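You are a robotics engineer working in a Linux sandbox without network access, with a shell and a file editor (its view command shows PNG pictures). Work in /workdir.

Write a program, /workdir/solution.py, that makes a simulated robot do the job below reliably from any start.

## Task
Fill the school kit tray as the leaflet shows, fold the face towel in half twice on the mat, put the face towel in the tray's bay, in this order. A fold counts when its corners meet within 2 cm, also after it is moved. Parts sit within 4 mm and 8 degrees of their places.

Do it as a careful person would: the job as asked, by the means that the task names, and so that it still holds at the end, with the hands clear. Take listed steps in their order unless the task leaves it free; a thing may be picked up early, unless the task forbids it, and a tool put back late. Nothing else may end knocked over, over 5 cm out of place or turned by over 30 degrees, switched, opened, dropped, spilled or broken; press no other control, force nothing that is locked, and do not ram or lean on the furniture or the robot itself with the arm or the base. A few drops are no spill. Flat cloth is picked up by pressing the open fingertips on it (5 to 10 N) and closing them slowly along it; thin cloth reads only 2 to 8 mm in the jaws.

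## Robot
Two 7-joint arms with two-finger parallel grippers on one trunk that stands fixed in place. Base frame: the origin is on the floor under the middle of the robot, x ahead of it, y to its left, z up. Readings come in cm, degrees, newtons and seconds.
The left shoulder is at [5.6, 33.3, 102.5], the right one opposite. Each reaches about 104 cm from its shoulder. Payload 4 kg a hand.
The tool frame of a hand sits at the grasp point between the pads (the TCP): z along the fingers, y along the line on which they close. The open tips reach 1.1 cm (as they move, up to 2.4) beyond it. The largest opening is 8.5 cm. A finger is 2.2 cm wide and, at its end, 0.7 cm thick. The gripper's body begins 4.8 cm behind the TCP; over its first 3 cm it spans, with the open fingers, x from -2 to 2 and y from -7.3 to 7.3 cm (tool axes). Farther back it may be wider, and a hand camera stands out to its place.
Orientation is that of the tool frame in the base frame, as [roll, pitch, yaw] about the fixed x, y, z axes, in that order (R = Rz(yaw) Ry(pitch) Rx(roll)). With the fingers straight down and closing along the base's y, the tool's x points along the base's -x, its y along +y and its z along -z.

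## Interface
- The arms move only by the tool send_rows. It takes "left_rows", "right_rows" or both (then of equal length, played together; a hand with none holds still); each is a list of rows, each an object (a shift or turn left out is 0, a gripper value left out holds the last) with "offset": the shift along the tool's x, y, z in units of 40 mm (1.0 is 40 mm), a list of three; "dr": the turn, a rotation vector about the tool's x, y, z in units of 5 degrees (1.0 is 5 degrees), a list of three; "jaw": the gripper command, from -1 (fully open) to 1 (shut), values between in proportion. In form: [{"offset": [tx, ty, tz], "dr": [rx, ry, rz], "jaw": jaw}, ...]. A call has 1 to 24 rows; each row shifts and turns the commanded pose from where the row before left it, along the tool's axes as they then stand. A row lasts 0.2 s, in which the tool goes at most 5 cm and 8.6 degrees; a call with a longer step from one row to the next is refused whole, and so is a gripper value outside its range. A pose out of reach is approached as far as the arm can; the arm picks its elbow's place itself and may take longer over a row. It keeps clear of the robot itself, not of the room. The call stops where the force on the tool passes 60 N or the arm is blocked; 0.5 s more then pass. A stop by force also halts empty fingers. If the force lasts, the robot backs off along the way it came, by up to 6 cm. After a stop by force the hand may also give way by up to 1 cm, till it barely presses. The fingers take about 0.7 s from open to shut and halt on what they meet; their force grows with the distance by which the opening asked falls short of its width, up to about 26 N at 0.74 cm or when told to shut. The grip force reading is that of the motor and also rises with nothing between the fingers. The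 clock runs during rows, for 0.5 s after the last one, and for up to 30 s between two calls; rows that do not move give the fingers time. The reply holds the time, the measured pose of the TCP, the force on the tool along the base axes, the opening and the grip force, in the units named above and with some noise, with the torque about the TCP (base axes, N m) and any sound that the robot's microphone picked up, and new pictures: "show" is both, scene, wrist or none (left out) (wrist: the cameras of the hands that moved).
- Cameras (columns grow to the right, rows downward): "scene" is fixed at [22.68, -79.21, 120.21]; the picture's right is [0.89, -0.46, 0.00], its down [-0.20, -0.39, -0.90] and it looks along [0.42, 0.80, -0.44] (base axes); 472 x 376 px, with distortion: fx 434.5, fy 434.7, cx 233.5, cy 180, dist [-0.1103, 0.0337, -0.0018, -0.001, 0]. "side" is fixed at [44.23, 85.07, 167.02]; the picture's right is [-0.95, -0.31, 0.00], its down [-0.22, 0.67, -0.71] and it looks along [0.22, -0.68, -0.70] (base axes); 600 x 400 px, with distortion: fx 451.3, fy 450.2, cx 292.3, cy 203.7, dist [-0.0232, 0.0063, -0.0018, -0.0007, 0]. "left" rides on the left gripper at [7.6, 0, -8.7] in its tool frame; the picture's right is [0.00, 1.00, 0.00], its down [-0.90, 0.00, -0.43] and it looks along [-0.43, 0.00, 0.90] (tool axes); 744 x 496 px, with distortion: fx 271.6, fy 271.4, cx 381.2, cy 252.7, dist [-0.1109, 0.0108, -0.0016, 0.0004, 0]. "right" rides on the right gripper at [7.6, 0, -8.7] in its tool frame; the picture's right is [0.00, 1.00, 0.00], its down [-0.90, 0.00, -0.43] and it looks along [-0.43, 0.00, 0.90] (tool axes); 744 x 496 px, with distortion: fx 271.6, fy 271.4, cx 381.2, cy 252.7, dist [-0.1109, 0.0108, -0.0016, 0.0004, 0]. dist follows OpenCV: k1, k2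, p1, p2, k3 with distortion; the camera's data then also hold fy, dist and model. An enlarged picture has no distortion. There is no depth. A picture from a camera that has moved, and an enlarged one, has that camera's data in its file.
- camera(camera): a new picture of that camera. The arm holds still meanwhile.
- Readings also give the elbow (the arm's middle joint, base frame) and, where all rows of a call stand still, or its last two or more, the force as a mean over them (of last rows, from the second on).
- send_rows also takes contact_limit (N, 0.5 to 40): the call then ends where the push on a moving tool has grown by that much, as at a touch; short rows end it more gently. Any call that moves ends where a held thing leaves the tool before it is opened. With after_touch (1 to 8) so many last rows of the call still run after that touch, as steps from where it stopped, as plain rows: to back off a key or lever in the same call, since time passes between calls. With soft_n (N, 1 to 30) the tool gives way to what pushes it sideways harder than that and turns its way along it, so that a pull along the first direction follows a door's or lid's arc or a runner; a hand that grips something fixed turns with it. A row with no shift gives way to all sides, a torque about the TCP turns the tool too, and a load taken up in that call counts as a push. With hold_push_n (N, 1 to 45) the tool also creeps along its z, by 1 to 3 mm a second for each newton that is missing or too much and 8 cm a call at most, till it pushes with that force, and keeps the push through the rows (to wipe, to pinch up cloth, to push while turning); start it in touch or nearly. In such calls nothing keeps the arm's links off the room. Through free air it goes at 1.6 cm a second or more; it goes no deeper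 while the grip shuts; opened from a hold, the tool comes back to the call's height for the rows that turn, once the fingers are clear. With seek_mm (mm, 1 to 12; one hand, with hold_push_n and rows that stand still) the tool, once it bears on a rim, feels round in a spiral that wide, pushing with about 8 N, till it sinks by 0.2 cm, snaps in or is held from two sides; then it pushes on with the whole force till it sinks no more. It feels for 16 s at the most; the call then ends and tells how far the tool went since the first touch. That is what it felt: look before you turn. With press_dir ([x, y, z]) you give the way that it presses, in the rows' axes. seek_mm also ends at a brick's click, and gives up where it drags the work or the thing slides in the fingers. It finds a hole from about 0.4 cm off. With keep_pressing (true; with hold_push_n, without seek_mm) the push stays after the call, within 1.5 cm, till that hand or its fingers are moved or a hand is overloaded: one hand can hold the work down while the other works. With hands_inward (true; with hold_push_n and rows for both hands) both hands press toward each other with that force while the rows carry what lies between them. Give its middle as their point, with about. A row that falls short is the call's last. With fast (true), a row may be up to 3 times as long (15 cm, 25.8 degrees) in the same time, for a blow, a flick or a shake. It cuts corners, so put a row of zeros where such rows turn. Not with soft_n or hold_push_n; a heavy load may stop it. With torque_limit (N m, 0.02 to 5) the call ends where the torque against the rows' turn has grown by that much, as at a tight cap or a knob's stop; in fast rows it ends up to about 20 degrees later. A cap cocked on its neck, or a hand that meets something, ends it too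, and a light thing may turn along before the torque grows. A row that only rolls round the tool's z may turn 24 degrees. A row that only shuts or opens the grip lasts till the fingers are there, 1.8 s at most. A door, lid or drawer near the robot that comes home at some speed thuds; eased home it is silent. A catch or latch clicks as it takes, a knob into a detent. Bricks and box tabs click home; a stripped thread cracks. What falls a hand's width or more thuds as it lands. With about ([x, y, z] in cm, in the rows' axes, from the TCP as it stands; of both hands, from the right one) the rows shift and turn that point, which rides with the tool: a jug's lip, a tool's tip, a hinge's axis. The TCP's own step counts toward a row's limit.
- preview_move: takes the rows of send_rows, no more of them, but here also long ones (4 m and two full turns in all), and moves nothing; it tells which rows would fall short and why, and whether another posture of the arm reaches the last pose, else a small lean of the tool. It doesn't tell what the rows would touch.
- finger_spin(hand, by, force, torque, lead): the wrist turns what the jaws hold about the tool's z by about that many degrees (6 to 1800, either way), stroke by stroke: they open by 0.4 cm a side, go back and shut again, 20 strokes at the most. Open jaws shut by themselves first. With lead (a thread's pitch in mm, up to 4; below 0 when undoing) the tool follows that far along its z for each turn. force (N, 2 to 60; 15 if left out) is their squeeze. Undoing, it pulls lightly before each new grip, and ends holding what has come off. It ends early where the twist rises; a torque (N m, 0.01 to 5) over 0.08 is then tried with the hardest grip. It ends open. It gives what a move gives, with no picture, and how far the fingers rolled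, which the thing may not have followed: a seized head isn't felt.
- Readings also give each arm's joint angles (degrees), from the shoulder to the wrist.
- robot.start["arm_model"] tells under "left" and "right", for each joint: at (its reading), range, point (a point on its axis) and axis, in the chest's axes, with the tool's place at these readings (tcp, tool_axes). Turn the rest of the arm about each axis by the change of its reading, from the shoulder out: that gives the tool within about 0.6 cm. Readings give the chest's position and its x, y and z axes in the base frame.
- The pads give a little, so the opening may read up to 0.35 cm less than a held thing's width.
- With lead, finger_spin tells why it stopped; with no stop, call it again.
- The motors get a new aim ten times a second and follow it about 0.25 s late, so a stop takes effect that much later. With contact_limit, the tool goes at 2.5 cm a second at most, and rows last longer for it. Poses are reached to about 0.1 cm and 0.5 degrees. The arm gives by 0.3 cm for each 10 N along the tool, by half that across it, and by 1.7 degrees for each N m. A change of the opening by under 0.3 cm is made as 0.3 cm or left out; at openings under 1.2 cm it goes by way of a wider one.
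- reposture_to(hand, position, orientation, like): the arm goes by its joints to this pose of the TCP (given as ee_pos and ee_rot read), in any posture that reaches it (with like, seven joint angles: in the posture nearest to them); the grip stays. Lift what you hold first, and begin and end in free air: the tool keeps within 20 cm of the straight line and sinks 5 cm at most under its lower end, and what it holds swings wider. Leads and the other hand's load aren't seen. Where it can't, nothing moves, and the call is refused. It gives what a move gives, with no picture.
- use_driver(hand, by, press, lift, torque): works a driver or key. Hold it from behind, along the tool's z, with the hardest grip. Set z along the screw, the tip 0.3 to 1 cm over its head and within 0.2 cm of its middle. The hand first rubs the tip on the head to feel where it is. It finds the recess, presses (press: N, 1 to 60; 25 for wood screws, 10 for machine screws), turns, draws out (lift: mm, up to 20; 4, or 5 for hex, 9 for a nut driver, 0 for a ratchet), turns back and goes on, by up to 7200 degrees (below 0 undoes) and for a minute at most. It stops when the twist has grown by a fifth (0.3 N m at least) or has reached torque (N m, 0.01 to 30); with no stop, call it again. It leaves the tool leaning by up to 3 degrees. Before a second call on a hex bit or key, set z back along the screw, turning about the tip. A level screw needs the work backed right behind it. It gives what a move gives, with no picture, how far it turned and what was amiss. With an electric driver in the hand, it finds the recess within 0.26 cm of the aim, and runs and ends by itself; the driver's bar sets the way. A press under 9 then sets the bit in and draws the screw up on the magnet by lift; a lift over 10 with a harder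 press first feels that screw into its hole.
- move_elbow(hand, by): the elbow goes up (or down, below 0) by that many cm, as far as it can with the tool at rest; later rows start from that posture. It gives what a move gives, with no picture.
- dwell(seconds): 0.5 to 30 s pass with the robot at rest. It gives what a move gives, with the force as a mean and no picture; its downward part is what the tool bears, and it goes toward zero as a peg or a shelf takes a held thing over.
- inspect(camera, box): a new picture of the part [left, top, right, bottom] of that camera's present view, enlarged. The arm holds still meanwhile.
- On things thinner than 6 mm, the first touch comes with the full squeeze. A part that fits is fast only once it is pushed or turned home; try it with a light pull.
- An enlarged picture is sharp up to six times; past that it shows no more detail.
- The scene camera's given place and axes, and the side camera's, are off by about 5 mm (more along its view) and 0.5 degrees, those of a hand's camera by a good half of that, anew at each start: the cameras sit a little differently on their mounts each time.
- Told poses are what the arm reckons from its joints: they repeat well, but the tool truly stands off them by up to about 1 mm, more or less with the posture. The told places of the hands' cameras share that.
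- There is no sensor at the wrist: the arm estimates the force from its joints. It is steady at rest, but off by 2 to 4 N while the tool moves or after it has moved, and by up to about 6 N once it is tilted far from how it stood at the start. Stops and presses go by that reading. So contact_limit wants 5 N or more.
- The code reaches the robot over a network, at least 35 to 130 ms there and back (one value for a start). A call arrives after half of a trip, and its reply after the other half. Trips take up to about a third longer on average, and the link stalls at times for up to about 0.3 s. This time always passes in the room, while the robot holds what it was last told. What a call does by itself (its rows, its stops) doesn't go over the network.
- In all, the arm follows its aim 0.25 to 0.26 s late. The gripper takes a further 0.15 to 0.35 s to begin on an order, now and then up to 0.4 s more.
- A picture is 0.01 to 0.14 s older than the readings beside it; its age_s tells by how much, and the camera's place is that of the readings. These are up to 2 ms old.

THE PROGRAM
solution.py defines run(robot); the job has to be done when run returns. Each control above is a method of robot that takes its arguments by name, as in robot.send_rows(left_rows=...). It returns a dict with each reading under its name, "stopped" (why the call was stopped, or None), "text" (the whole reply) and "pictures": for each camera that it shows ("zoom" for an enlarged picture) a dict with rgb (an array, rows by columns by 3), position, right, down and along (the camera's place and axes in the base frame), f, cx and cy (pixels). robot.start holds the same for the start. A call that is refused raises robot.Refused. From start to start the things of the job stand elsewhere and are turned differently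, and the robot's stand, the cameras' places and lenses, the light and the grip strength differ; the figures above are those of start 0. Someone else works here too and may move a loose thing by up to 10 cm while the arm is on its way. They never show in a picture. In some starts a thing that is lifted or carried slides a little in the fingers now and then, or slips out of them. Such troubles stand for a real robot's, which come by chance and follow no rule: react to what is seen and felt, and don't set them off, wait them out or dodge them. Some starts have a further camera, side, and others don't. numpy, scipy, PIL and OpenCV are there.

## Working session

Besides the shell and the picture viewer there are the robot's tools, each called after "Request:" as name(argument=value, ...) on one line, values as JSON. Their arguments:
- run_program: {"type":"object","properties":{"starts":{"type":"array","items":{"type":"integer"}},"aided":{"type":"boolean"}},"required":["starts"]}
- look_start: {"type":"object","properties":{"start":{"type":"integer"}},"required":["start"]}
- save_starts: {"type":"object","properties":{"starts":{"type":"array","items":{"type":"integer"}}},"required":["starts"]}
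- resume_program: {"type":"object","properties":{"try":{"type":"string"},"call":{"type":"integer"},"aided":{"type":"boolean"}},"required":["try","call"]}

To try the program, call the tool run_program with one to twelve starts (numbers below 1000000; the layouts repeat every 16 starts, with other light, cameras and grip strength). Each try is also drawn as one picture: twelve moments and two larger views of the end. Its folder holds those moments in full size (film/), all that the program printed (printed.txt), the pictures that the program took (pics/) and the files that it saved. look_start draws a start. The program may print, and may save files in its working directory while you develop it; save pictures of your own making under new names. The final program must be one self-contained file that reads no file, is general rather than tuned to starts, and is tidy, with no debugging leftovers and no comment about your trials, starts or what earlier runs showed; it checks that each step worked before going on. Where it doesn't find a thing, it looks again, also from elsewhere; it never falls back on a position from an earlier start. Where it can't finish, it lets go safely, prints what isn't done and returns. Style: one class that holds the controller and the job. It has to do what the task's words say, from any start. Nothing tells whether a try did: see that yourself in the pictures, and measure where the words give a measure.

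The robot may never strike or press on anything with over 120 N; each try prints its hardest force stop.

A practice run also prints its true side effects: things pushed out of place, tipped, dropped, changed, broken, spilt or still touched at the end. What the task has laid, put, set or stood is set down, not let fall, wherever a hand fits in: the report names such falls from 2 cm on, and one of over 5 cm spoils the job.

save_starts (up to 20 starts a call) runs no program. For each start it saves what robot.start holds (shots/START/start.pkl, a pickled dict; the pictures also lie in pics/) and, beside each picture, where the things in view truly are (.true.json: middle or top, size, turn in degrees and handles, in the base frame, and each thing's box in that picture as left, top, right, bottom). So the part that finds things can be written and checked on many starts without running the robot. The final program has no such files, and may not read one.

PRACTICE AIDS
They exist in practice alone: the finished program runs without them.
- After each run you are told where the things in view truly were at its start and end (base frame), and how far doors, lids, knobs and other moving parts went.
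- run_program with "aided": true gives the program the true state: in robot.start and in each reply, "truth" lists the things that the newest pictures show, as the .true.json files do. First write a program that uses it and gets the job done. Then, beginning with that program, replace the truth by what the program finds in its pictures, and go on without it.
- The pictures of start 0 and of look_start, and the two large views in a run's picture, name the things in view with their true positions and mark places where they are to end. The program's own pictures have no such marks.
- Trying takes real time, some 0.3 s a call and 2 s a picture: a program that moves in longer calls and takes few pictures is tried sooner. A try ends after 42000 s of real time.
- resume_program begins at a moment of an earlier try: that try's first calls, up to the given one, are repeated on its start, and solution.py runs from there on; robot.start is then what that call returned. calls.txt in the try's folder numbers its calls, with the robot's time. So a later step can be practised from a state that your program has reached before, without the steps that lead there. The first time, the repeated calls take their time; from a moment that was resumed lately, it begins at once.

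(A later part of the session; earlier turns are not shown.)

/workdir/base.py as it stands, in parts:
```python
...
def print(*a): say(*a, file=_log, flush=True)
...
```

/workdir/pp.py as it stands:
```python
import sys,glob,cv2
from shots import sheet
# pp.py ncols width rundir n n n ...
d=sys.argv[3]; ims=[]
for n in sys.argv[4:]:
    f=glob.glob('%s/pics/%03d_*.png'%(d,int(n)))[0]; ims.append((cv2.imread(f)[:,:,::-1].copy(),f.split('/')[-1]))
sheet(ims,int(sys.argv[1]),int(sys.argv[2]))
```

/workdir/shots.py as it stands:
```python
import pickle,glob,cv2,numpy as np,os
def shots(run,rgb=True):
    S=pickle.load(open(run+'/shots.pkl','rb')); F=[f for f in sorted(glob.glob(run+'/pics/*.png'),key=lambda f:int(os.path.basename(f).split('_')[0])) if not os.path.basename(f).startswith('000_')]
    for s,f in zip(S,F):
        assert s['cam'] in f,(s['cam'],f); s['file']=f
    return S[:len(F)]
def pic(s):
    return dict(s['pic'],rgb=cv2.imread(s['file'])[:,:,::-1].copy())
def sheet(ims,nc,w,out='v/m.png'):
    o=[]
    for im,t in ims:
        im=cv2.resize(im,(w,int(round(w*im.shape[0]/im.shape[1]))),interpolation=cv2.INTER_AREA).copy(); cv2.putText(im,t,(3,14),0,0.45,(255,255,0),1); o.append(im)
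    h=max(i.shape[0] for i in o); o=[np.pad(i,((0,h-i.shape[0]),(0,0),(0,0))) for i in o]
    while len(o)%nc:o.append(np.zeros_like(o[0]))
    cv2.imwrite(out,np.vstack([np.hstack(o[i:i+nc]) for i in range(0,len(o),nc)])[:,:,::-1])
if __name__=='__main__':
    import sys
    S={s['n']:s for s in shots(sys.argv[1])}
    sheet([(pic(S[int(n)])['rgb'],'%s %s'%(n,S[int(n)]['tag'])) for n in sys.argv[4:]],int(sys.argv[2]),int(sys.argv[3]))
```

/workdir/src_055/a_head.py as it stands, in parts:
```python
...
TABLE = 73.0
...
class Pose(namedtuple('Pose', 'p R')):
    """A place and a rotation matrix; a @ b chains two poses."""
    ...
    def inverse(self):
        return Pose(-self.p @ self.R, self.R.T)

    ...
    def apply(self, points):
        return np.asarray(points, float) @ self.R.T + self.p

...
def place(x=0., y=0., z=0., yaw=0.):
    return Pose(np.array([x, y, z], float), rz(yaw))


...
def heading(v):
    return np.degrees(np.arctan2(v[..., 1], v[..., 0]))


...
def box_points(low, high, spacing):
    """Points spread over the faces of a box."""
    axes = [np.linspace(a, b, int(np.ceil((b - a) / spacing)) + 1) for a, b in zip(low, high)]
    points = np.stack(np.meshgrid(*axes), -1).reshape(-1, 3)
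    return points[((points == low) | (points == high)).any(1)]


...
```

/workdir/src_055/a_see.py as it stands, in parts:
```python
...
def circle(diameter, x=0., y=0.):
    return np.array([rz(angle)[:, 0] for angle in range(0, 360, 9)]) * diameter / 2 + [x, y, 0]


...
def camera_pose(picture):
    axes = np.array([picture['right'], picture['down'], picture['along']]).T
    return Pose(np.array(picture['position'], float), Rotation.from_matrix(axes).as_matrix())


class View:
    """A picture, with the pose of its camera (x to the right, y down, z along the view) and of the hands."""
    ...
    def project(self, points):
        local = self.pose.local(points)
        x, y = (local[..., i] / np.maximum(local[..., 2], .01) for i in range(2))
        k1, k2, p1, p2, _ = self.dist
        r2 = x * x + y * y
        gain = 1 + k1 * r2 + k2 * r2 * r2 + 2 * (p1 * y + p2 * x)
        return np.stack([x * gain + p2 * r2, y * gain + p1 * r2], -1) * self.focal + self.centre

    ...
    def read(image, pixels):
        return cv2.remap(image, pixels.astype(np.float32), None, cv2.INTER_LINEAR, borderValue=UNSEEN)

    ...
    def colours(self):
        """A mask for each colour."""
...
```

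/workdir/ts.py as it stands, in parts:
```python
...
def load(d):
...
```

```bash
cd /workdir; tail -n 40 src/x10.py src/x11.py src/x9.py src/x8.py | cut -c1-220; cat src/a_see.py | sed -n 1,140p
```

```text
==> src/x10.py <==
def run(robot):
    import traceback
    b = Logged(robot)
    def tilt():
        pic = robot.start['pictures']['scene']; c = View(pic, camera_pose(pic), []).project(b.seat(NOTEBOOK).p + 7 * UP); c = np.clip(c, [62, 50], [409, 325])
        b.call('inspect', camera='scene', box=[int(x) for x in np.r_[c - [62, 50], c + [62, 50]]])
        return b.known['yellow squared notebook']['tilt']
    def shift(goal, v):
        self = b
        def wall(tray, side): return tray @ Pose(np.array([-14.8, 0, 1.4 + tip(0)]), tool(90 * side))
        _, (hand, side) = cheapest((strain(hand, wall(self.tray, side)) + strain(hand, wall(goal, side)), (hand, side)) for hand in HANDS for side in (-1, 1))
        self.park(OTHER[hand])
        self.travel(hand, wall(self.tray, side).shifted(14 * UP), width=2.6)
        self.measure_tray(hand)
        self.travel(hand, wall(self.tray, side).shifted(3 * UP))
        self.move({hand: wall(self.tray, side)}, contact_limit=12)
        self.grip(hand, 0); t1 = tilt()
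        here, there = self.pose(hand), wall(goal, side)
        if v == 'A': path = self.line(hand, here, there, .7, 1.5)
        if v == 'C': path = self.line(hand, here, there, .25, 1.5)
        if v == 'B':
            fine = self.line(hand, here, there, .01, 1.5)
            path = [fine[int(t * (len(fine) - 1))] for t in (1 - np.cos(np.linspace(0, np.pi, 25)[1:])) / 2]
        self.follow({hand: path}); t2 = tilt()
        self.set_tray(goal); self.grip(hand, 2.6); t3 = tilt()
        print(v, '+' if goal is b.bench else '-', t1, t2, t3, end=' | ')
    try:
        b.find_bench(); b.find_loose_parts(); b.shift_tray(b.bench @ place(-PULL)); b.find_strays(); b.put_in(NOTEBOOK)
        print(tilt(), end=' | ')
        for k, v in enumerate('CCBBCCBBAAA'):
            shift(b.bench @ place(-PULL) if k % 2 else b.bench, v)
    except Exception as e:
        log(traceback.format_exc()); print('ERROR', repr(e))

==> src/x11.py <==
def run(robot):
    import traceback
    P['lean'] = [0, 1, -1][int(robot.start['pictures']['scene']['rgb'].sum()) % 3]
    b = Logged(robot); log('P', P)
    try: b.work()
    except Exception as e:
        log(traceback.format_exc()); print('CRASH', repr(e))

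==> src/x9.py <==
        t = b.known["tray's bay"]; yaw = wrap(t['yaw'] + 90, 180)
        b.bench = b.tray = place(*t['top'][:2], TABLE, yaw) @ place(5)
        outline = b.outline(b.view(cam, b.pose(cam), st['pictures'][cam]), 1.8)
        (x, y), _, angle = cv2.minAreaRect(outline[:, :2].astype(np.float32))
        frame = place(x, y, TABLE, yaw + Q['turn'] + wrap(angle - yaw, 90)); size = np.ptp(frame.local(outline), axis=0)[:2]
        rel(b, 'before', frame); log('towel', b.bench.local(frame.p), size)
        if cam != hand: b.park(cam)
        edge = b.bench @ place(-18.9, b.bench.local(frame.p)[1] + Q['dv'])
        axes = tool(Q['az'], 0); w = Q['w']
        b.travel(hand, fingertips(frame.p + 5 * UP, frame.R @ axes, w), width=w)
        b.move({hand: fingertips(frame.p + 2.2 * UP, frame.R @ axes, w)}, 2.)
        here = b.pose(hand); goal = edge @ place(size[0] / 2 - Q['over'], Q['y']) @ frame.inverse() @ here
        rows = [{}] * 3 + b.rows(hand, b.line(hand, here, goal, 1.2, 7.))
        b.call('send_rows', **{hand + '_rows': rows}, hold_push_n=Q['force'])
        b.rise(hand, 2, 1.); b.rise(hand, 5, 3.)
        rel(b, 'dragged', edge, peek=edge.p)
        axes = tool(Q['side'], Q['lean']); keys = Q['keys']
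        first = under(edge, axes, *keys[0]); high = first.shifted(8 * UP)
        b.follow({hand: b.line(hand, b.pose(hand), high) + b.line(hand, high, first, 2.5)}, width=8.5)
        play(b, hand, edge, axes, keys[:-1], Q['n'])
        if Q.get('all'): rel(b, 'under', edge, peek=edge.p)
        play(b, hand, edge, axes, keys[-2:], 6)
        b.grip(hand, 0)
        rel(b, 'clamped', edge, peek=edge.p)
        bay = b.tray @ place(*BAY, Q['byaw']) @ place(0, -Q['y'])
        def K(f, pts): return [(*f.apply([p[0], 0, p[1]]), heading(f.R[:, 0]), p[2]) for p in pts]
        def go(keys, step):
            b.follow({hand: [under(place(*v[:4]), axes, 0, 0, v[4], 1.6) for v in polyline(keys, step)]})
        go(K(edge, [keys[-1][:3]] + Q['up']) + K(bay, Q['lay'][:2]), Q['step'])
        if Q.get('all'): rel(b, 'hung', bay, peek=bay.p + 6 * UP)
        go(K(bay, Q['lay'][1:]), Q['step2'])
        rel(b, 'laid', bay, peek=bay.p)
        last = (*Q['lay'][-1], 1.6)
        play(b, hand, bay, axes, [last, last[:3] + (Q['open'],)], 3)
        play(b, hand, bay, axes, [last[:3] + (Q['open'],)] + [k + (Q['open'],) for k in Q['out']], 8)
        rel(b, 'final', bay, peek=bay.p)
    except Exception as e:
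        log(traceback.format_exc()); print('ERROR', repr(e))
Q = dict(az=45, byaw=0, y=0, turn=90, dv=0, w=7, over=4.5, force=8, side=90, lean=-20, n=10, step=2, step2=1.3, open=3.5, all=1,
 keys=[(-8,-2.5,55,8.5),(-1.5,-2.5,55,8.5),(-1.3,.3,45,8.5),(-1,.5,30,2)],up=[(0,6,30),(4,14,20),(6,18,15)],lay=[(7.5,18,15),(7.5,12,15),(3,8.5,25),(-2,5,30),(-6,2.5,30)],out=[(-8.3,6.5,30),(-9,10,30)])

==> src/x8.py <==
        (x, y), _, angle = cv2.minAreaRect(outline[:, :2].astype(np.float32))
        frame = place(x, y, TABLE, yaw + 90 + wrap(angle - yaw - 90, 90)); size = np.ptp(frame.local(outline), axis=0)[:2]
        if Q.get('all'): rel(b, 'before', frame)
        if cam != hand: b.park(cam)
        spot = frame @ place(-size[0] / 2, size[1] / 2, 0, -45) @ place(Q['s'], Q['y'])
        R = spot.R @ tool(0, Q['lean'])
        b.travel(hand, fingertips(spot.p + 5 * UP, R, 8.5), width=8.5)
        b.move({hand: fingertips(spot.p + Q['z0'] * UP, R, 8.5)}, 1.)
        rows = []
        for w in np.linspace(8.5, 1.5, Q['n'] + 1)[1:]:
            pose = fingertips(spot.p + Q['z0'] * UP, R, w); some = b.rows(hand, [pose]); b.aim[hand] = pose
            some[0]['jaw'] = jaw(w); rows += some
        b.call('send_rows', **{hand + '_rows': rows + [{'jaw': 1}, {}]})
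        rel(b, 'pinched', frame, hand)
        b.rise(hand, 2, 1.)
        side = b.tray @ place(*BAY, 90); bay = b.tray @ place(*BAY, 45)
        def go(keys, step):
            b.follow({hand: [b.within_reach(hand, fingertips(v[:3], rz(v[3]) @ tool(0, v[4]), 2.5)) for v in polyline(keys, step)]})
        def K(f, pts): return [(*f.apply(p[:3]), heading(f.R[:, 0]) + p[3], p[4]) for p in pts]
        go(K(spot, Q['up']) + K(bay, Q['over']), Q['step'])
        if Q.get('all'): rel(b, 'hung', side, hand)
        go(K(bay, Q['over'][-1:] + Q['lay']), Q['step2'])
        rel(b, 'laid', side, hand)
        last = Q['lay'][-1]
        for i, jog in enumerate(Q['jogs']):
            go(K(bay, [last] + jog), .7); last = jog[-1]
            rel(b, 'jog%d' % i, side, hand)
        b.grip(hand, Q['open'])
        b.move({hand: b.pose(hand).shifted(bay.R @ [-1, 0, 6])}, 1.5)
        rel(b, 'final', side, hand)
        for x, y in Q['pats']:
            b.move({hand: fingertips(bay.apply([x, y, 7]), bay.R @ tool(0, 20), 3)}, width=3)
            b.move({hand: fingertips(bay.apply([x, y, 2.3]), bay.R @ tool(0, 20), 3)}, 1.2)
            b.rise(hand, 5, 2.5)
            rel(b, 'pat', side, hand)
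    except Exception as e:
        log(traceback.format_exc()); print('ERROR', repr(e))
Q = dict(lean=20, s=3.2, y=0, z0=.1, n=8, step=2.2, step2=1.5,
         up=[(0, 0, 2, 0, 20), (1, 0, 10, 0, 20), (6, 0, 19, 0, 15), (8, 0, 24, 0, 15)], over=[(4, 0, 24, 0, 15)],
         lay=[(4, 0, 19, 0, 15), (0, 0, 13, 0, 20), (-5, 0, 6, 0, 20), (-7.5, 0, 2, 0, 20), (-8, 0, 1, 0, 20)], open=5.2, jogs=[], pats=[])


class Shape:
    """Upright prisms: edges to look for in pictures, and solids that hide what lies behind them."""

    def __init__(self, prisms, holes=()):
        self.solids, edges = [], []
        for outline, low, high in prisms:
            foot, top = outline + low * UP, outline + high * UP
            sides = unit(np.cross(np.roll(outline, -1, 0) - outline, UP))
            self.solids.append((np.vstack([sides, UP, -UP]), np.r_[(sides * outline).sum(1), high, -low]))
            for i, side in enumerate(sides):
                edges += [(top[i - 1], top[i], sides[i - 1], UP, False), (foot[i - 1], foot[i], sides[i - 1], -UP, False),
                          (foot[i], top[i], sides[i - 1], side, len(sides) > 8)]
        edges += [(rim[i - 1], rim[i], UP, UP, False) for rim in holes for i in range(len(rim))]
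        start, end, one, other, smooth = map(np.array, zip(*edges))
        counts = np.clip(norm(end - start) / .15, 1, 28).astype(int)
        self.along, self.one, self.other, self.smooth = (np.repeat(a, counts, 0) for a in (unit(end - start), one, other, smooth))
        self.points = np.vstack([a + np.outer((np.arange(n) + 1) / (n + 1), b - a) for a, b, n in zip(start, end, counts)])

    def hides(self, pose, eye, points, margin):
        """Which of the points this shape, grown by a margin, hides from an eye."""
        eye, rays = pose.local(eye), (points - eye) @ pose.R
        hidden = np.zeros(len(points), bool)
        for normals, levels in self.solids:
            closing = rays @ normals.T
            reach = (levels + margin - normals @ eye) / np.where(closing == 0, 1e-12, closing)
            hidden |= np.where(closing < 0, reach, 0).max(1) < np.where(closing < 0, 1, reach).min(1)
        return hidden

    def edges(self, pose, view, others):
        """The edge points that a view shows, as indices; others are (shape, pose, margin) that may hide them."""
        eye = pose.local(view.pose.p) - self.points
        one, other = (eye * self.one).sum(1) > 0, (eye * self.other).sum(1) > 0
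        shown = np.flatnonzero(np.where(self.smooth, one != other, one | other) & view.shows(pose.apply(self.points)))
        for shape, where, margin in [(self, pose, -.02)] + view.hands + others:
            shown = shown[~shape.hides(where, view.pose.p, pose.apply(self.points[shown]), margin)]
        return shown


def oblong(a, b, x=0., y=0.):
    return np.array([[-1, -1, 0], [1, -1, 0], [1, 1, 0], [-1, 1, 0]]) * [a / 2, b / 2, 0] + [x, y, 0]


def circle(diameter, x=0., y=0.):
    return np.array([rz(angle)[:, 0] for angle in range(0, 360, 9)]) * diameter / 2 + [x, y, 0]


def section(part, size, x=0., y=0.):
    return circle(size[0], x, y) if part.round else oblong(*size[:2], x, y)


@functools.lru_cache(None)
def part_shape(part):
    outline = oblong(part.size[0], part.size[1] - SPIRAL, 0, -SPIRAL / 2) if part is NOTEBOOK else section(part, part.size)
    return Shape([(outline, 0, part.size[2])])


@functools.lru_cache(None)
def hand_shape(width, bulkiest=np.inf):
    return Shape([(oblong(*2 * half[:2], *middle[:2]), middle[2] - half[2], middle[2] + half[2])
                  for middle, half in zip(*hand_boxes(width))
                  if (middle[2] > -10 and middle[0] < 1 or middle[2] < -12) and half[1] < bulkiest])


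BLOCK = Shape([(oblong(10, 20, 10), 0, TRAY_HEIGHT)],
              [section(part, part.hole, *part.socket) + TRAY_HEIGHT * UP for part in LEAFLET_ORDER])
BLOCK_TOP = place(10, 0, TRAY_HEIGHT)
WALLS = Shape([(outline, 0, TRAY_HEIGHT) for outline in (oblong(.4, 20, -14.8), oblong(20, .4, -5, 9.8), oblong(20, .4, -5, -9.8))])
STAND = Shape([(oblong(4.4, 10.6), -.3, .5), (oblong(2.4, 10.6), .5, 3)])
PAD = np.array([(1.21, -2.63, 0), (1.21, .34, 0), (1.1, .77, 0), (.78, 1.08, 0), (.35, 1.2, 0)])
OPEN_FINGERS = Shape([(np.vstack([PAD, PAD[::-1] * [-1, 1, 1]]), *ends) for ends in ((4.33, 4.86), (-4.86, -4.33))])
FINGERS_FRAME = Pose(np.zeros(3), turn(X, 90))


def stances(part, slopes=(0,)):
    """The ways in which a part rests on a level: standing, or lying with one end raised by a slope."""
    lying = [turn(Y, 90 - slope) @ rz(spin) for slope in slopes for spin in (0, 90)[:1 + (part in (ERASER, CRAYONS))]]
    return [Pose(-(part_points(part, .4) @ R[2]).min() * UP, R) for R in [np.eye(3)] * (0 in slopes) + lying]


def middle(part, pose):
    return pose.apply(part.size[2] / 2 * UP)


def reversed_ends(part, pose):
    """A lying part's pose with its ends changed over."""
    return pose @ Pose(part.size[2] * UP, turn(Y if part is NOTEBOOK else X, 180))


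def coloured_points(part, R):
    """Points that show a part's colour. White shows only on the face that is uppermost under the rotation R."""
    half = np.array([*part.size[:2], part.cap]) / 2
    grid = np.array(list(itertools.product((-1, 0, 1), (-1, -.35, .35, 1), np.linspace(-1, 1, 5))))
    if part.round:
        grid[:, :2] /= np.maximum(norm(grid[:, :2]), 1)[:, None]
    points = grid * (.82 * half - .05)
    if part.colour == 'white':
        axis = np.abs(R[2]).argmax()
        points[:, axis] = half[axis] * np.sign(R[2, axis])
    return points + (part.size[2] - half[2]) * UP


def camera_pose(picture):
    axes = np.array([picture['right'], picture['down'], picture['along']]).T
    return Pose(np.array(picture['position'], float), Rotation.from_matrix(axes).as_matrix())


class View:
    """A picture, with the pose of its camera (x to the right, y down, z along the view) and of the hands."""

    def __init__(self, picture, pose, hands, gains=1.):
        self.rgb, self.pose, self.hands, self.gains = picture['rgb'], pose, hands, gains
        self.size = np.array(self.rgb.shape[1::-1])
        self.focal = np.array([picture['f'], picture.get('fy', picture['f'])])
        self.centre = np.array([picture['cx'], picture['cy']])
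        self.dist = np.array(picture.get('dist', np.zeros(5)), float)

    def project(self, points):
        local = self.pose.local(points)
        x, y = (local[..., i] / np.maximum(local[..., 2], .01) for i in range(2))
        k1, k2, p1, p2, _ = self.dist
        r2 = x * x + y * y
        gain = 1 + k1 * r2 + k2 * r2 * r2 + 2 * (p1 * y + p2 * x)
        return np.stack([x * gain + p2 * r2, y * gain + p1 * r2], -1) * self.focal + self.centre

    def rays(self, pixels):
        plain = cv2.undistortPoints(((pixels - self.centre) / self.focal)[:, None], np.eye(3), self.dist)[:, 0]
        return np.c_[plain, np.ones(len(plain))] @ self.pose.R.T

    def on_level(self, pixels, z):
        rays = self.rays(pixels)
        return self.pose.p + rays * ((z - self.pose.p[2]) / np.minimum(rays[:, 2], -.01))[:, None]

    def shows(self, points):
        pixels = self.project(points)
        return ((pixels > 4) & (pixels < self.size - 5)).all(-1)

    @staticmethod
    def read(image, pixels):
```

```bash
cd /workdir; sed -n '118,175p' runs/056_start358/calls.txt | tr '\n' ';'; ls runs/056_start358/pics | grep png | tr '\n' ' '; for d in runs/055_* runs/056_*; do echo $d $(wc -l < $d/calls.txt) $(ls $d/pics | grep png | tail -22 | sed 's/[0-9]*_//; s/.png//' | cut -c1 | tr -d '\n'); done
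```

```text
118 197.6 s send_rows;119 198.7 s dwell;120 198.7 s inspect;121 199.8 s dwell;122 199.8 s inspect;123 201.4 s send_rows;124 202.9 s send_rows;125 204.1 s send_rows;126 205.2 s send_rows;127 208.7 s send_rows;128 211.9 s send_rows;129 212.9 s dwell;130 213.2 s camera;131 214.2 s dwell;132 214.3 s inspect;133 215.1 s send_rows;134 218.3 s send_rows;135 220.4 s send_rows;136 222.2 s send_rows;137 223.1 s send_rows;138 225.0 s send_rows;139 229.0 s send_rows;140 233.4 s send_rows;141 234.4 s dwell;142 234.4 s inspect;143 236.4 s send_rows;144 237.4 s dwell;145 237.5 s camera;146 243.4 s send_rows;147 248.3 s send_rows;148 249.4 s dwell;149 249.4 s inspect;150 251.6 s send_rows;151 252.6 s dwell;152 252.7 s inspect;153 254.8 s send_rows;154 255.9 s dwell;155 255.9 s inspect;156 267.1 s send_rows;157 271.7 s send_rows;158 272.7 s dwell;159 272.8 s camera;160 273.8 s dwell;161 273.9 s inspect;162 274.9 s send_rows;163 280.5 s send_rows;164 282.3 s send_rows;165 283.6 s send_rows;166 286.6 s send_rows;167 287.6 s dwell;168 287.7 s inspect;169 296.7 s send_rows;170 302.1 s send_rows;171 302.8 s send_rows;172 303.9 s dwell;173 303.9 s camera;174 305.0 s dwell;175 305.0 s inspect;000_left.png 000_right.png 000_scene.png 000_side.png 005_left.png 007_right.png 013_zoom.png 015_right.png 021_zoom.png 024_left.png 026_zoom.png 030_left.png 033_left.png 037_zoom.png 050_zoom.png 054_left.png 056_zoom.png 068_zoom.png 070_zoom.png 077_zoom.png 079_zoom.png 086_zoom.png 088_zoom.png 094_left.png 096_zoom.png 107_zoom.png 109_zoom.png 115_zoom.png 117_zoom.png 124_zoom.png 126_zoom.png 132_left.png 134_zoom.png 146_zoom.png 148_zoom.png 157_left.png 160_zoom.png 171_zoom.png 174_right.png 179_zoom.png 182_zoom.png 185_zoom.png 190_right.png 192_zoom.png 200_zoom.png 206_left.png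 208_zoom.png 218_zoom.png 223_left.png 225_zoom.png 234_zoom.png 237_right.png 239_zoom.png 247_zoom.png 253_left.png 255_zoom.png 265_zoom.png 269_left.png 271_zoom.png 280_zoom.png 283_right.png 285_zoom.png 294_zoom.png 304_zoom.png runs/055_start332 403 zzzzzzzllrlrlrrrrlzllr
runs/055_start333 395 zzzzzzzllrlrllllllzllr
runs/055_start334 394 zzzzzzzllrlrllllllzllr
runs/055_start335 403 zzzzzzzllrlrlrrrrlzllr
runs/055_start336 418 zzzzzzzllrlrrrrrrlzllr
runs/055_start337 427 zzzzzzzrlrlrrrrrrrzrrr
runs/055_start338 376 zzzzzzzllrlrllllllzllr
runs/055_start339 420 zzzzzzzrlrlrrrrrrrzrrr
runs/055_start340 420 zzzzzzzllrlrlrrrrlzllr
runs/055_start341 430 zzzzzzzllrlrllllllzllr
runs/055_start342 353 zzzzzzzllrlrllllllzllr
runs/055_start343 459 zzzzzzzllrlrllllllzllr
runs/056_start344 396 zzzzzzzllrlrrrrrrlzllr
runs/056_start345 382 zzzzzzzllrlrllllllzllr
runs/056_start346 416 zzzzzzzrlrlrrrrrrrzrrr
runs/056_start347 441 zzzzzzzllrlrrrrrrlzllr
runs/056_start348 416 zzzzzzzllrlrlrrrrlzllr
runs/056_start349 396 zzzzzzzllrlrllllllzllr
runs/056_start350 403 zzzzzzzllrlrllllllzllr
runs/056_start351 600 zzzzzzzllrlrlrrrrlzllr
runs/056_start354 425 zzzllrlrllllllllllzllr
runs/056_start358 263 rzzlzzlzzrzzlzzlzzrzzz
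runs/056_start359 337 zzzzzzzllrlrllllllzllr
runs/056_start361 384 zzzzzzzllrlrllllllzllr
```

```bash
cd /workdir; grep -l "stayed behind" runs/*/log.txt; grep -h "TROUBLE" runs/*/log.txt | sort | uniq -c; ls runs | sed 's/_start.*//' | sort -u | tail -12 | tr '\n' ' '; cat tg.py; cat ed.py; grep -h "== recover" runs/*/log.txt | sed 's/real.*//' | sort | uniq -c | sort -rn
```

```text
     14 TROUBLE not all layers of the towel are in the fingers
      6 TROUBLE the hands do not reach the towel
      1 TROUBLE the towel is not where it was
045 046 047 048 049 050 051 052 053 054 055 056 import sys,glob
from shots import *
# tg.py ncols width run starts(comma) tags...
nc,w,run,starts=sys.argv[1:5]; ims=[]
for st in starts.split(','):
    S=shots('runs/%s_start%s'%(run,st))
    for tag in sys.argv[5:]:
        tag,_,k=tag.partition(':')
        m=[s for s in S if s['tag'].replace(' ','_')==tag]
        if m: ims.append((pic(m[int(k or 0)])['rgb'],'%s %s'%(st,tag)))
sheet(ims,int(nc),int(w))
def edit(p, *pairs):
    p='/workdir/src/'+p; s=open(p).read()
    for a,b in pairs:
        assert s.count(a)==1,(p,a,s.count(a)); s=s.replace(a,b)
    open(p,'w').write(s)
def method(p,name,text):
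    """replace a method (or top-level function) by text"""
    import re
    p='/workdir/src/'+p; s=open(p).read()
    m=re.search(r'^((?: {4})?)(@\w+[^\n]*\n\1)?def %s\('%name,s,re.M); ind=m[1]
    e=re.compile(r'\n\n+(?=%s\S)'%ind).search(s,m.end())
    end=e.start() if e else len(s.rstrip('\n'))
    new=s[:m.start()]+text.strip('\n')+s[end:] if text.strip() else s[:m.start()].rstrip('\n')+s[end:]
    open(p,'w').write(new)
     14 == recover the right arm cannot get there 
      9 == recover something slipped out of the fingers 
      7 == recover the notebook does not enter its socket 
      7 == recover the left arm cannot get there 
      5 == recover glue stick the tray is not where it was 
      4 == recover the hand met something on its way to the highlighter 
      4 == recover the hand met something on its way to the eraser 
      4 == recover highlighter no hand can take the highlighter 
      4 == recover crayon box the left arm cannot get there 
      2 == recover the tray is not to be seen 
      2 == recover the eraser is not where it was 
      1 == recover the highlighter is not where it was 
      1 == recover notebook the notebook does not enter its socket 
      1 == recover highlighter the highlighter does not sit in its socket 
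      1 == recover eraser the jaws missed the eraser 
      1 == recover eraser the eraser does not sit in the fingers as it should 
      1 == recover eraser something slipped out of the fingers 
      1 == recover crayon box something slipped out of the fingers 
```

```bash
cd /workdir; cat shots.py | head -40; cat > tb.py <<'E'
import sys,glob,json,cv2,numpy as np
exec(''.join(open('src/%s.py'%n).read() for n in ('a_head','a_see')))
from shots import sheet
ims=[]
def one(f,show):
    j=json.load(open(f[:-4]+'.json')); j['rgb']=cv2.imread(f)[:,:,::-1].copy()
    cam=camera_pose(j); v=View(j,cam,[])
    m=Pose(np.array([7.6,0,-8.7]),np.array([[0,1,0],[-.9,0,-.43],[-.43,0,.9]]).T); tcp=cam@m.inverse()
    p=tcp.p+1.9*tcp.R[:,2]; pink=v.colours['pink'].astype(np.float32)
    out=[]
    for s in (1,-1):
        fr=place(*p[:2],TABLE,heading(s*tcp.R[:,1]))@place(-15)
        out.append((v.read(pink,v.project(fr.apply(box_points((0,-7,.4),(5,7,.5),1.)))[None]).mean(),s,fr))
    fr=min(out,key=lambda o:o[0])[2]
    r=[v.read(pink,v.project(fr.apply(box_points((x,-7,.4),(x+1,7,.5),1.)))[None]).mean() for x in range(-2,9,2)]
    print(f,'%.2f'%min(o[0] for o in out),np.round(r,2))
    if show:
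        im=j['rgb'].copy()
        for q in v.project(fr.apply(box_points((0,-7,.4),(5,7,.5),1.))): cv2.circle(im,tuple(int(a) for a in q),1,(255,255,0),-1)
        ims.append((im,f[5:]))
for d in sorted(glob.glob('runs/05[56]_start*')):
    fs=[f for f in sorted(glob.glob(d+'/pics/*.png')) if 'zoom' not in f]
    if '358' not in d: one(fs[-6],d[-3:] in('345','359','347'))
one('runs/056_start354/pics/413_left.png',1)
sheet(ims,2,700)
E
python tb.py
```

```text
import pickle,glob,cv2,numpy as np,os
def shots(run,rgb=True):
    S=pickle.load(open(run+'/shots.pkl','rb')); F=[f for f in sorted(glob.glob(run+'/pics/*.png'),key=lambda f:int(os.path.basename(f).split('_')[0])) if not os.path.basename(f).startswith('000_')]
    for s,f in zip(S,F):
        assert s['cam'] in f,(s['cam'],f); s['file']=f
    return S[:len(F)]
def pic(s):
    return dict(s['pic'],rgb=cv2.imread(s['file'])[:,:,::-1].copy())
def sheet(ims,nc,w,out='v/m.png'):
    o=[]
    for im,t in ims:
        im=cv2.resize(im,(w,int(round(w*im.shape[0]/im.shape[1]))),interpolation=cv2.INTER_AREA).copy(); cv2.putText(im,t,(3,14),0,0.45,(255,255,0),1); o.append(im)
    h=max(i.shape[0] for i in o); o=[np.pad(i,((0,h-i.shape[0]),(0,0),(0,0))) for i in o]
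    while len(o)%nc:o.append(np.zeros_like(o[0]))
    cv2.imwrite(out,np.vstack([np.hstack(o[i:i+nc]) for i in range(0,len(o),nc)])[:,:,::-1])
if __name__=='__main__':
    import sys
    S={s['n']:s for s in shots(sys.argv[1])}
    sheet([(pic(S[int(n)])['rgb'],'%s %s'%(n,S[int(n)]['tag'])) for n in sys.argv[4:]],int(sys.argv[2]),int(sys.argv[3]))
runs/055_start332/pics/406_right.png 0.00 [0.   0.   0.   0.   0.   0.16]
runs/055_start333/pics/400_left.png 0.00 [0.  0.  0.  0.  0.  0.5]
runs/055_start334/pics/397_left.png 0.00 [0.   0.   0.   0.   0.03 0.14]
runs/055_start335/pics/405_right.png 0.00 [0. 0. 0. 0. 0. 0.]
runs/055_start336/pics/424_right.png 0.00 [0. 0. 0. 0. 0. 0.]
runs/055_start337/pics/436_right.png 0.00 [0. 0. 0. 0. 0. 0.]
runs/055_start338/pics/381_left.png 0.05 [0.   0.   0.   0.14 0.44 0.6 ]
runs/055_start339/pics/427_right.png 0.00 [0. 0. 0. 0. 0. 0.]
runs/055_start340/pics/424_right.png 0.00 [0. 0. 0. 0. 0. 0.]
runs/055_start341/pics/436_left.png 0.00 [0. 0. 0. 0. 0. 0.]
runs/055_start342/pics/356_left.png 0.00 [0.   0.   0.   0.   0.1  0.63]
runs/055_start343/pics/468_left.png 0.02 [0.   0.   0.   0.07 0.3  0.5 ]
runs/056_start344/pics/399_right.png 0.00 [0.   0.   0.   0.   0.   0.03]
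runs/056_start345/pics/388_left.png 0.11 [0.   0.   0.06 0.27 0.48 0.8 ]
runs/056_start346/pics/426_right.png 0.00 [0. 0. 0. 0. 0. 0.]
runs/056_start347/pics/447_right.png 0.00 [0.   0.   0.   0.   0.   0.05]
runs/056_start348/pics/418_right.png 0.00 [0.   0.   0.   0.   0.   0.02]
runs/056_start349/pics/399_left.png 0.00 [0.   0.   0.   0.   0.   0.03]
runs/056_start350/pics/407_left.png 0.00 [0.   0.   0.   0.   0.   0.53]
runs/056_start351/pics/610_right.png 0.00 [0.   0.   0.   0.   0.   0.03]
runs/056_start354/pics/434_left.png 0.00 [0.   0.   0.   0.   0.16 0.53]
runs/056_start359/pics/339_left.png 0.00 [0.   0.   0.   0.   0.16 0.47]
runs/056_start361/pics/390_left.png 0.07 [0.   0.   0.   0.2  0.46 0.61]
runs/056_start354/pics/413_left.png 0.20 [0.   0.   0.19 0.4  0.6  0.87]
```

View /workdir/v/m.png

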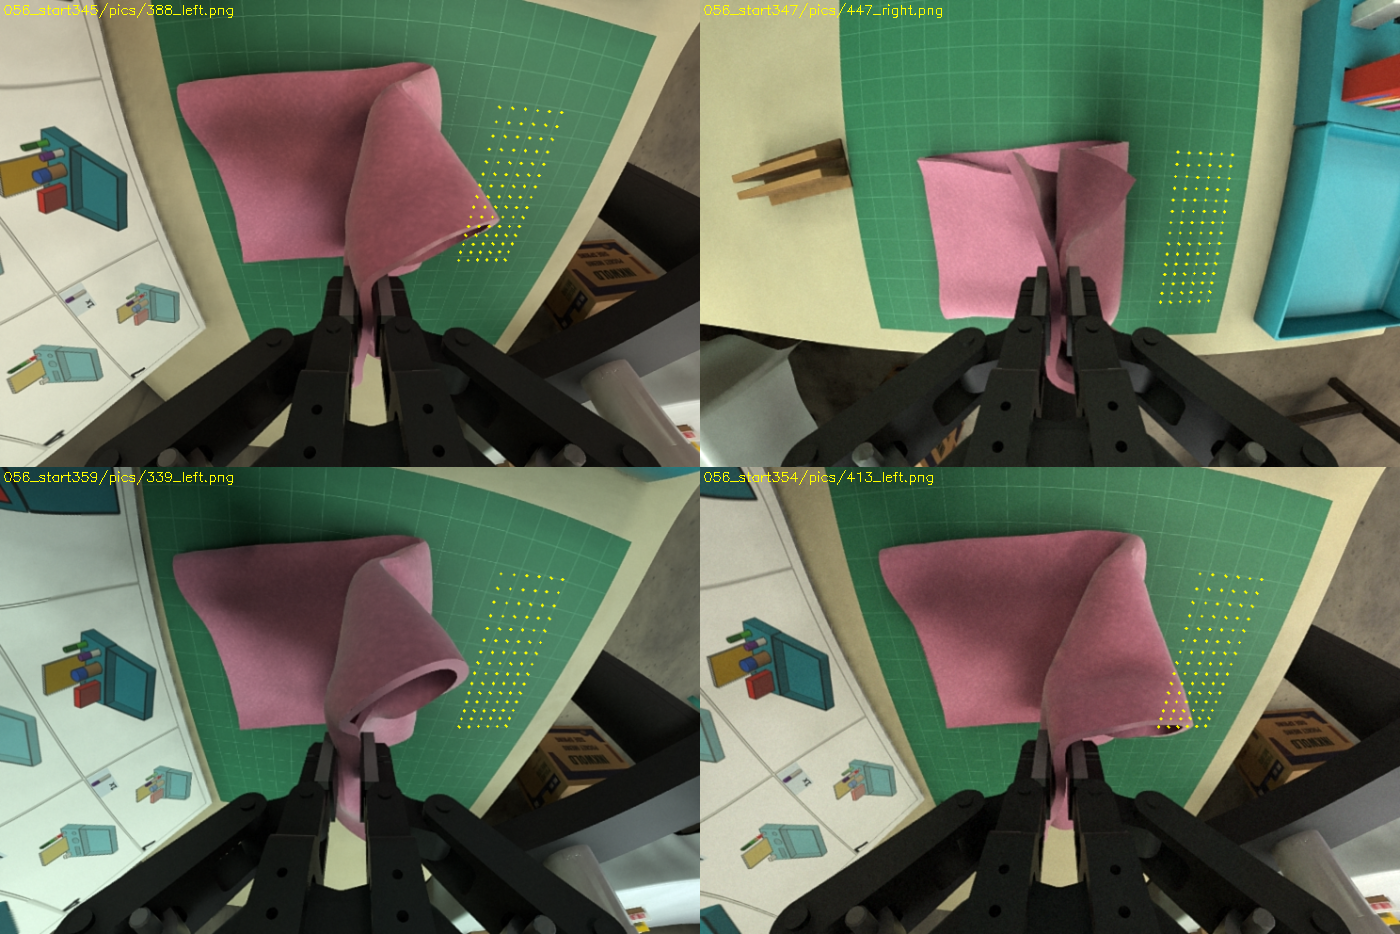

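```bash
cd /workdir; for f in $(grep -l "slipped out" runs/*/log.txt); do echo "$f: $(grep -E '^== |^PLAN' $f | grep -B3 'slipped out' | sed 's/real.*//; s/ lean.*//' | tr '\n' ' ' | cut -c1-260)"; done; ls runs/*/log.txt | wc -l; grep -l "== take crayon" runs/*/log.txt | wc -l; python pp.py 6 320 runs/056_start351 $(ls runs/056_start351/pics | grep png | sed 's/_.*//' | sort -n | uniq | awk 'NR>24 && NR<=96' | sed 's/^0*//' | awk 'NR%2==1')
```

```text
runs/018_start18/log.txt: PLAN eraser 13 left == take eraser  == stand down  == recover eraser something slipped out of the fingers  
runs/018_start23/log.txt: PLAN crayon box 2 left == take crayon box  == insert  == recover crayon box something slipped out of the fingers  
runs/034_start41/log.txt: 
runs/038_start204/log.txt: == stand down  == take eraser  == insert  == recover something slipped out of the fingers  -- PLAN eraser 20 left == take eraser  == stand down  == recover something slipped out of the fingers  -- PLAN pencil tube 11 left == take pencil tube  == stand down  ==
runs/040_start220/log.txt: PLAN pencil tube 10 left == take pencil tube  == stand down  == recover something slipped out of the fingers  
runs/042_start251/log.txt: PLAN highlighter 9 left == take highlighter  == stand down  == recover something slipped out of the fingers  
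runs/052_start322/log.txt: PLAN eraser 13 left == take eraser  == stand down  == recover something slipped out of the fingers  
runs/052_start329/log.txt: PLAN glue stick 13 left == take glue stick  == insert  == recover something slipped out of the fingers  
runs/052_start331/log.txt: PLAN glue stick 2 right == take glue stick  == insert  == recover something slipped out of the fingers  -- == stand down  == take glue stick  == insert  == recover something slipped out of the fingers  
270
49
```

View /workdir/v/m.png

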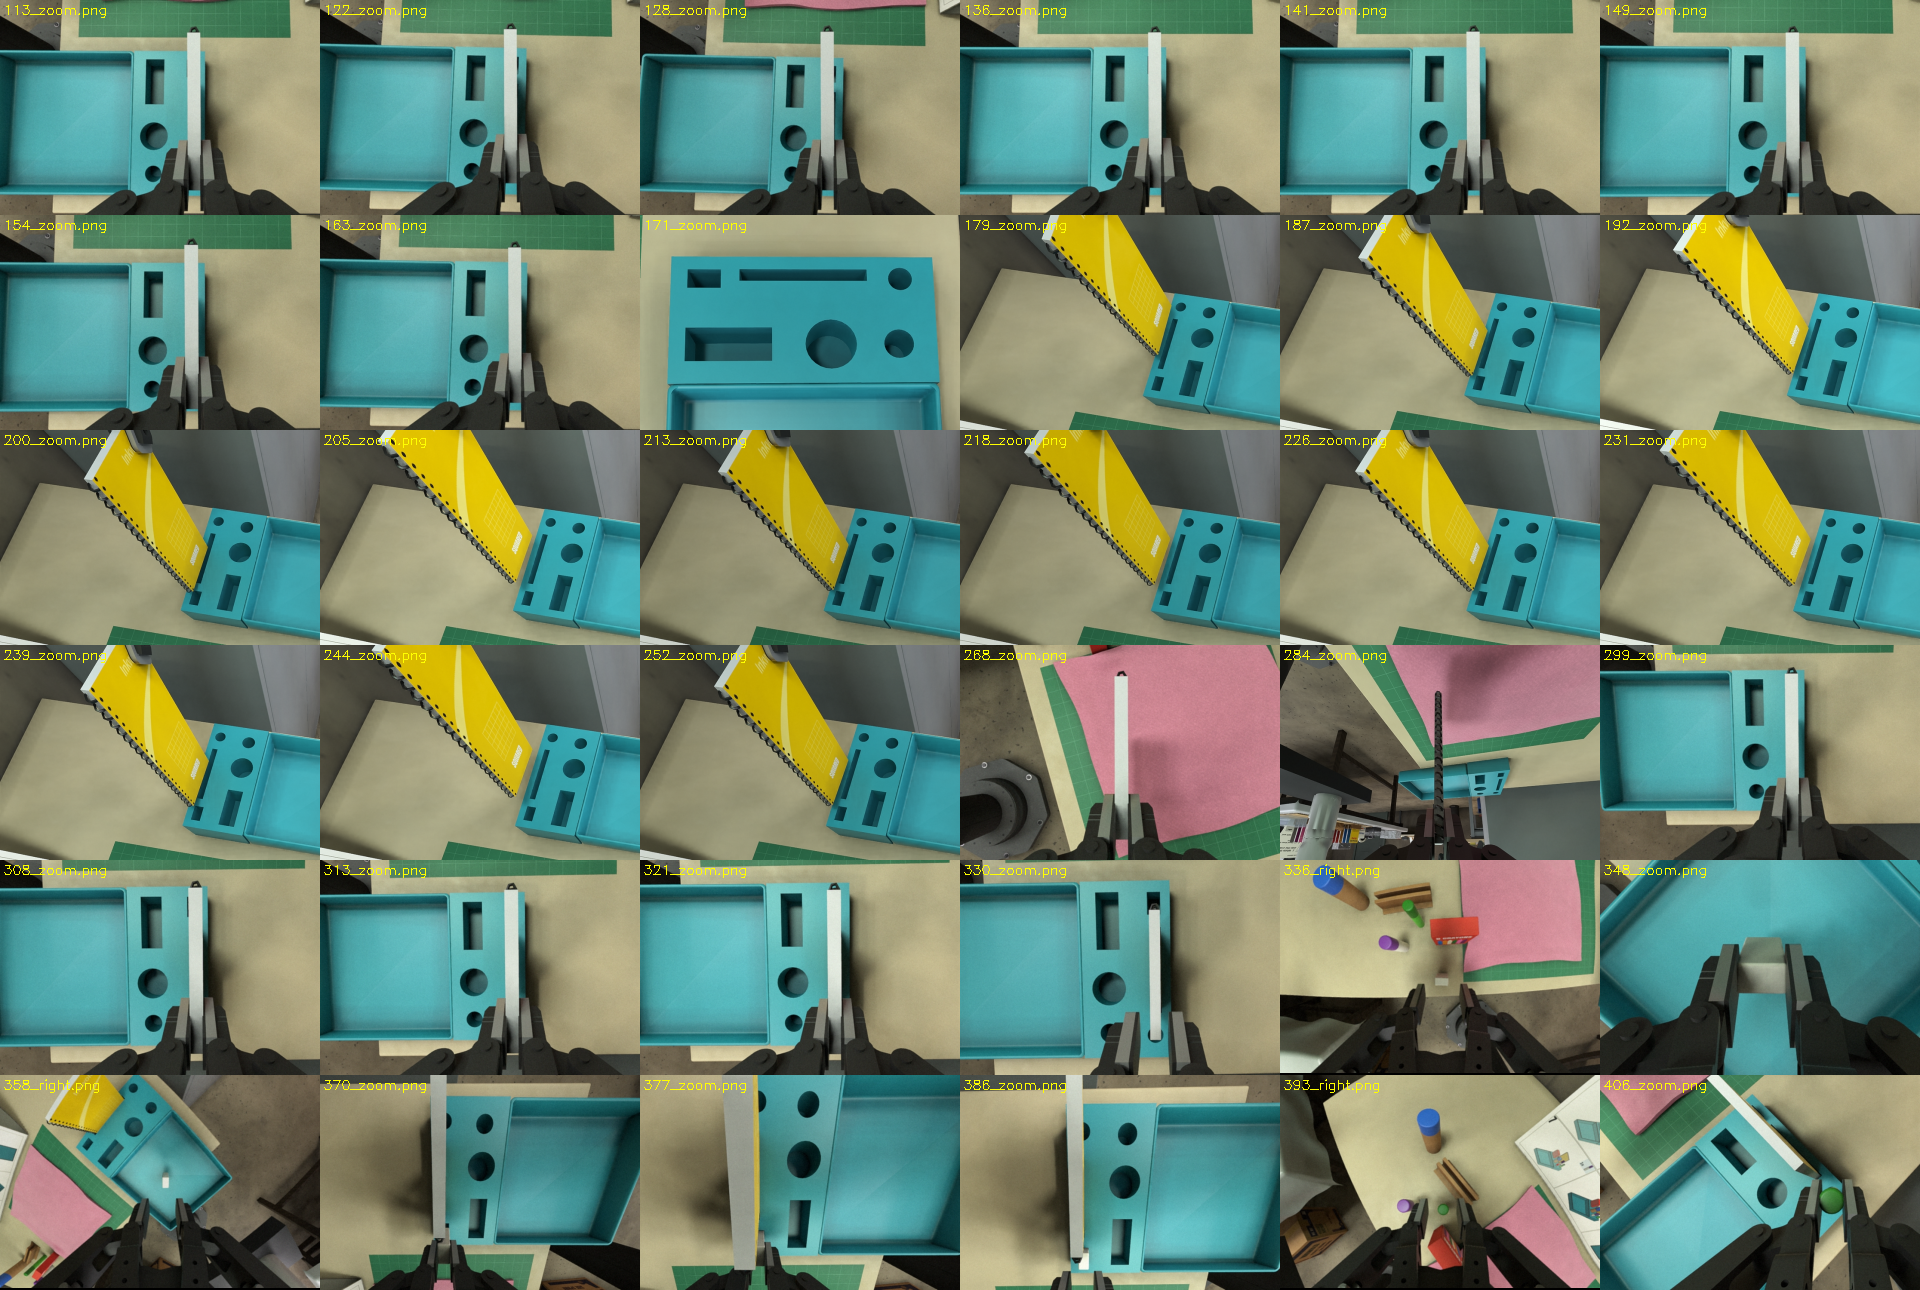

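```bash
cd /workdir; sed -n 140,268p src/a_see.py; python pp.py 3 640 runs/056_start351 $(ls runs/056_start351/pics | grep png | sed 's/_.*//' | sort -n | uniq | awk 'NR>=14 && NR<=28' | sed 's/^0*//')
```

```text
    def read(image, pixels):
        return cv2.remap(image, pixels.astype(np.float32), None, cv2.INTER_LINEAR, borderValue=UNSEEN)

    def colours(self):
        """A mask for each colour."""
        image = cv2.GaussianBlur((self.rgb * self.gains).astype(np.float32), (0, 0), .8) + 1
        light = image @ np.ones(3, np.float32)
        share = (image[..., 0] + 1j * image[..., 2]) / light
        gaps = {name: np.min([np.abs(share - known) for known in some], 0) for name, some in COLOURS.items()}
        least = np.min(list(gaps.values()), 0)
        return {name: (gap == least) & (light > {'white': 400, 'beige': 200}.get(name, 75)) for name, gap in gaps.items()}

    def match(self, colour, covered=()):
        """One where the picture has a colour, zero on the bare ground, and between where other things are."""
        ground = np.any([self.colours[name] for name in GROUND], 0)
        match = np.where(self.colours[colour], 1, np.where(ground, 0, UNSEEN)).astype(np.float32)
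        for points in covered:
            cv2.fillConvexPoly(match, cv2.convexHull(np.clip(self.project(points), -2000, 3000).astype(np.int32)), UNSEEN)
        return match

    def covers(self, match, bodies):
        """How well each body, given by its points, fills a patch of its colour and leaves none round it."""
        pixels, around = self.project(bodies), circle(2)[::3, :2]
        margin = (.5 + .05 * norm(np.ptp(bodies[0], axis=0))) * self.focal[0] / norm(bodies[:, :1] - self.pose.p)[..., None]
        ring = np.take_along_axis(pixels, (pixels @ around.T).argmax(1)[..., None], 1) + margin * around
        return self.read(match, pixels).mean(1) - .5 * (self.read(match, ring) > .7).mean(1)

    def slopes(self):
        """The gradients of the colours along the columns and the rows, in units of the picture's grain."""
        image = cv2.GaussianBlur(np.log(self.rgb.astype(np.float32) + 25), (0, 0), 1.)
        slopes = [cv2.Sobel(image, -1, *order) for order in ((1, 0), (0, 1))]
        return [slope / (np.median(norm(slopes[0])) + .01) for slope in slopes]

    def ridges(self, pixels, normals, reach):
        """Along each normal: how sure each pixel is to be the crest of an edge across it, and that crest's exact place."""
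        steps = np.arange(-reach - 1, reach + 2)
        line = pixels[:, None] + steps[:, None] * normals[:, None]
        (gx, gy), (nx, ny) = (self.read(slope, line) for slope in self.slopes), normals.T[..., None, None]
        across, askew = norm(gx * nx + gy * ny), norm(gy * nx - gx * ny)[:, 1:-1]
        before, here, after = across[:, :-2], across[:, 1:-1], across[:, 2:]
        strength = np.maximum(here - 2 * askew - 1, 0) * (here > before) * (here >= after)
        return strength / (strength + 3), steps[1:-1] + (after - before) / np.maximum(4 * here - 2 * before - 2 * after, 1e-6)


def best_shift(crests, slopes, centre, scope):
    """Searches for the step that puts most edge points on crests; slopes tell their pixels per step."""
    random, reach = np.random.default_rng(0), crests.shape[1] // 2
    steps = np.vstack([np.zeros(6), random.normal(size=(3000, 6)) * scope])
    for blur in np.geomspace(max(reach / 14, 1), 1, 6):
        soft = ndimage.grey_dilation(crests, structure=-(np.arange(-int(2 * blur), int(2 * blur) + 1)[None] / blur) ** 2 / 5)
        offsets = np.clip(np.rint(steps @ slopes.T).astype(int) + reach, 0, 2 * reach)
        scores = soft[np.arange(len(soft)), offsets].mean(1) - .004 * ((steps + centre) ** 2).sum(1)
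        best = steps[np.argsort(-scores)[:80]]
        jitter = np.linalg.inv(slopes.T @ slopes / len(slopes) / (blur / 2) ** 2 + 6 * np.eye(6) / scope ** 2)
        steps = np.vstack([best, best.repeat(14, 0) + random.multivariate_normal(np.zeros(6), jitter, 80 * 14)])
    return best[0]


def fit(shape, pose, frame, spread, views, others):
    """Moves a shape till its edges lie on those in the views.

    It shifts along and turns about the axes of `frame`, by about `spread`. Returns the pose, and the share
    of the edge points that the pictures bear out.
    """
    def moved(step):
        change = step * spread
        return frame @ Pose(change[:3], Rotation.from_rotvec(change[3:], degrees=True).as_matrix()) @ frame.inverse() @ pose

    step = np.zeros(6)
    for scope in (1., .3, 0, 0):
        now, nudged, lines, slopes = moved(step), [moved(step + .01 * axis) for axis in np.eye(6)], [], []
        for view in views:
            shown = shape.edges(now, view, others)
            points = shape.points[shown]
            pixels = view.project(now.apply(points))
            normals = unit(view.project(now.apply(points + .01 * shape.along[shown])) - pixels) @ [[0, 1], [-1, 0]]
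            slopes.append(np.stack([((view.project(near.apply(points)) - pixels) * normals).sum(1) / .01 for near in nudged], 1))
            lines += [(view, pixels, normals)] if len(shown) else []
        slopes = np.vstack(slopes)
        if len(slopes) < 20:
            return pose, 0.
        reach = int(np.clip(2.5 * scope * np.percentile(norm(slopes), 90), 6, 200))
        crests, offsets = map(np.vstack, zip(*(view.ridges(pixels, normals, reach) for view, pixels, normals in lines)))
        change = best_shift(crests, slopes, step, scope) if scope else np.zeros(6)
        for window in (2.5, 2, 1.5, 1.5):
            weights = crests / (1 + ((offsets - (slopes @ change)[:, None]) / window) ** 2) ** 2
            nearest = np.arange(len(weights)), weights.argmax(1)
            weighted = slopes.T * weights[nearest] / 16
            change = np.linalg.solve(weighted @ slopes + np.eye(6), weighted @ offsets[nearest] - step)
        step += change
    return moved(step), (weights[nearest] > .2).mean()


def spot(points, stance, views, matches, allowed):
    """The likeliest places of a coloured thing, as (match, pose): its stance, turned about the vertical and shifted."""
    random, points = np.random.default_rng(0), stance.apply(points)

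    def placed(states, points):
        across = (points[..., 0] + 1j * points[..., 1]) * np.exp(1j * states[:, 2:]) + states[:, :1] + 1j * states[:, 1:2]
        return np.stack(np.broadcast_arrays(across.real, across.imag, points[..., 2]), -1)

    def scores(states):
        return np.mean([view.covers(match, placed(states, points)) for view, match in zip(views, matches)], 0)

    seeds = [np.zeros((0, 3))]
    for view, match in zip(views, matches):
        blobs = ndimage.label(match == 1)[0]
        if blobs.any():
            odds = np.bincount(blobs.ravel())[blobs[blobs > 0]] ** -.5
            pixels = random.choice(np.argwhere(blobs)[:, ::-1], 6000, p=odds / odds.sum())
            anchors, states = random.choice(points, 6000), np.c_[np.zeros((6000, 2)), random.uniform(-np.pi, np.pi, 6000)]
            states[:, :2] = (view.on_level(pixels, anchors[:, 2]) - placed(states, anchors[:, None])[:, 0])[:, :2]
            seeds.append(states[allowed(np.c_[states[:, :2], np.full(6000, TABLE)])][:2000])
    states, found = np.vstack(seeds), []
    if not len(states):
        return found
    states = states[np.argsort(-scores(states))[:100]]
    for jitter in (1, .7, .5, .3, .2, .1):
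        tries = states[:, None] + np.vstack([np.zeros(3), random.normal(size=(15, 3))]) * [jitter, jitter, 2 * jitter / norm(points[:, :2]).max()]
        marks = scores(tries.reshape(-1, 3)).reshape(-1, 16)
        states, marks = tries[np.arange(len(tries)), marks.argmax(1)], marks.max(1)
    middles = placed(states, points).mean(1)
    while len(found) < 4 and marks.max() > .4:
        x, y, yaw = states[marks.argmax()]
        found.append((marks.max(), place(x, y, 0, np.degrees(yaw)) @ stance))
        marks[(norm(middles - middles[marks.argmax()]) < 1.5) & (np.abs(np.cos(states[:, 2] - yaw)) > .9)] = 0
    return found
```

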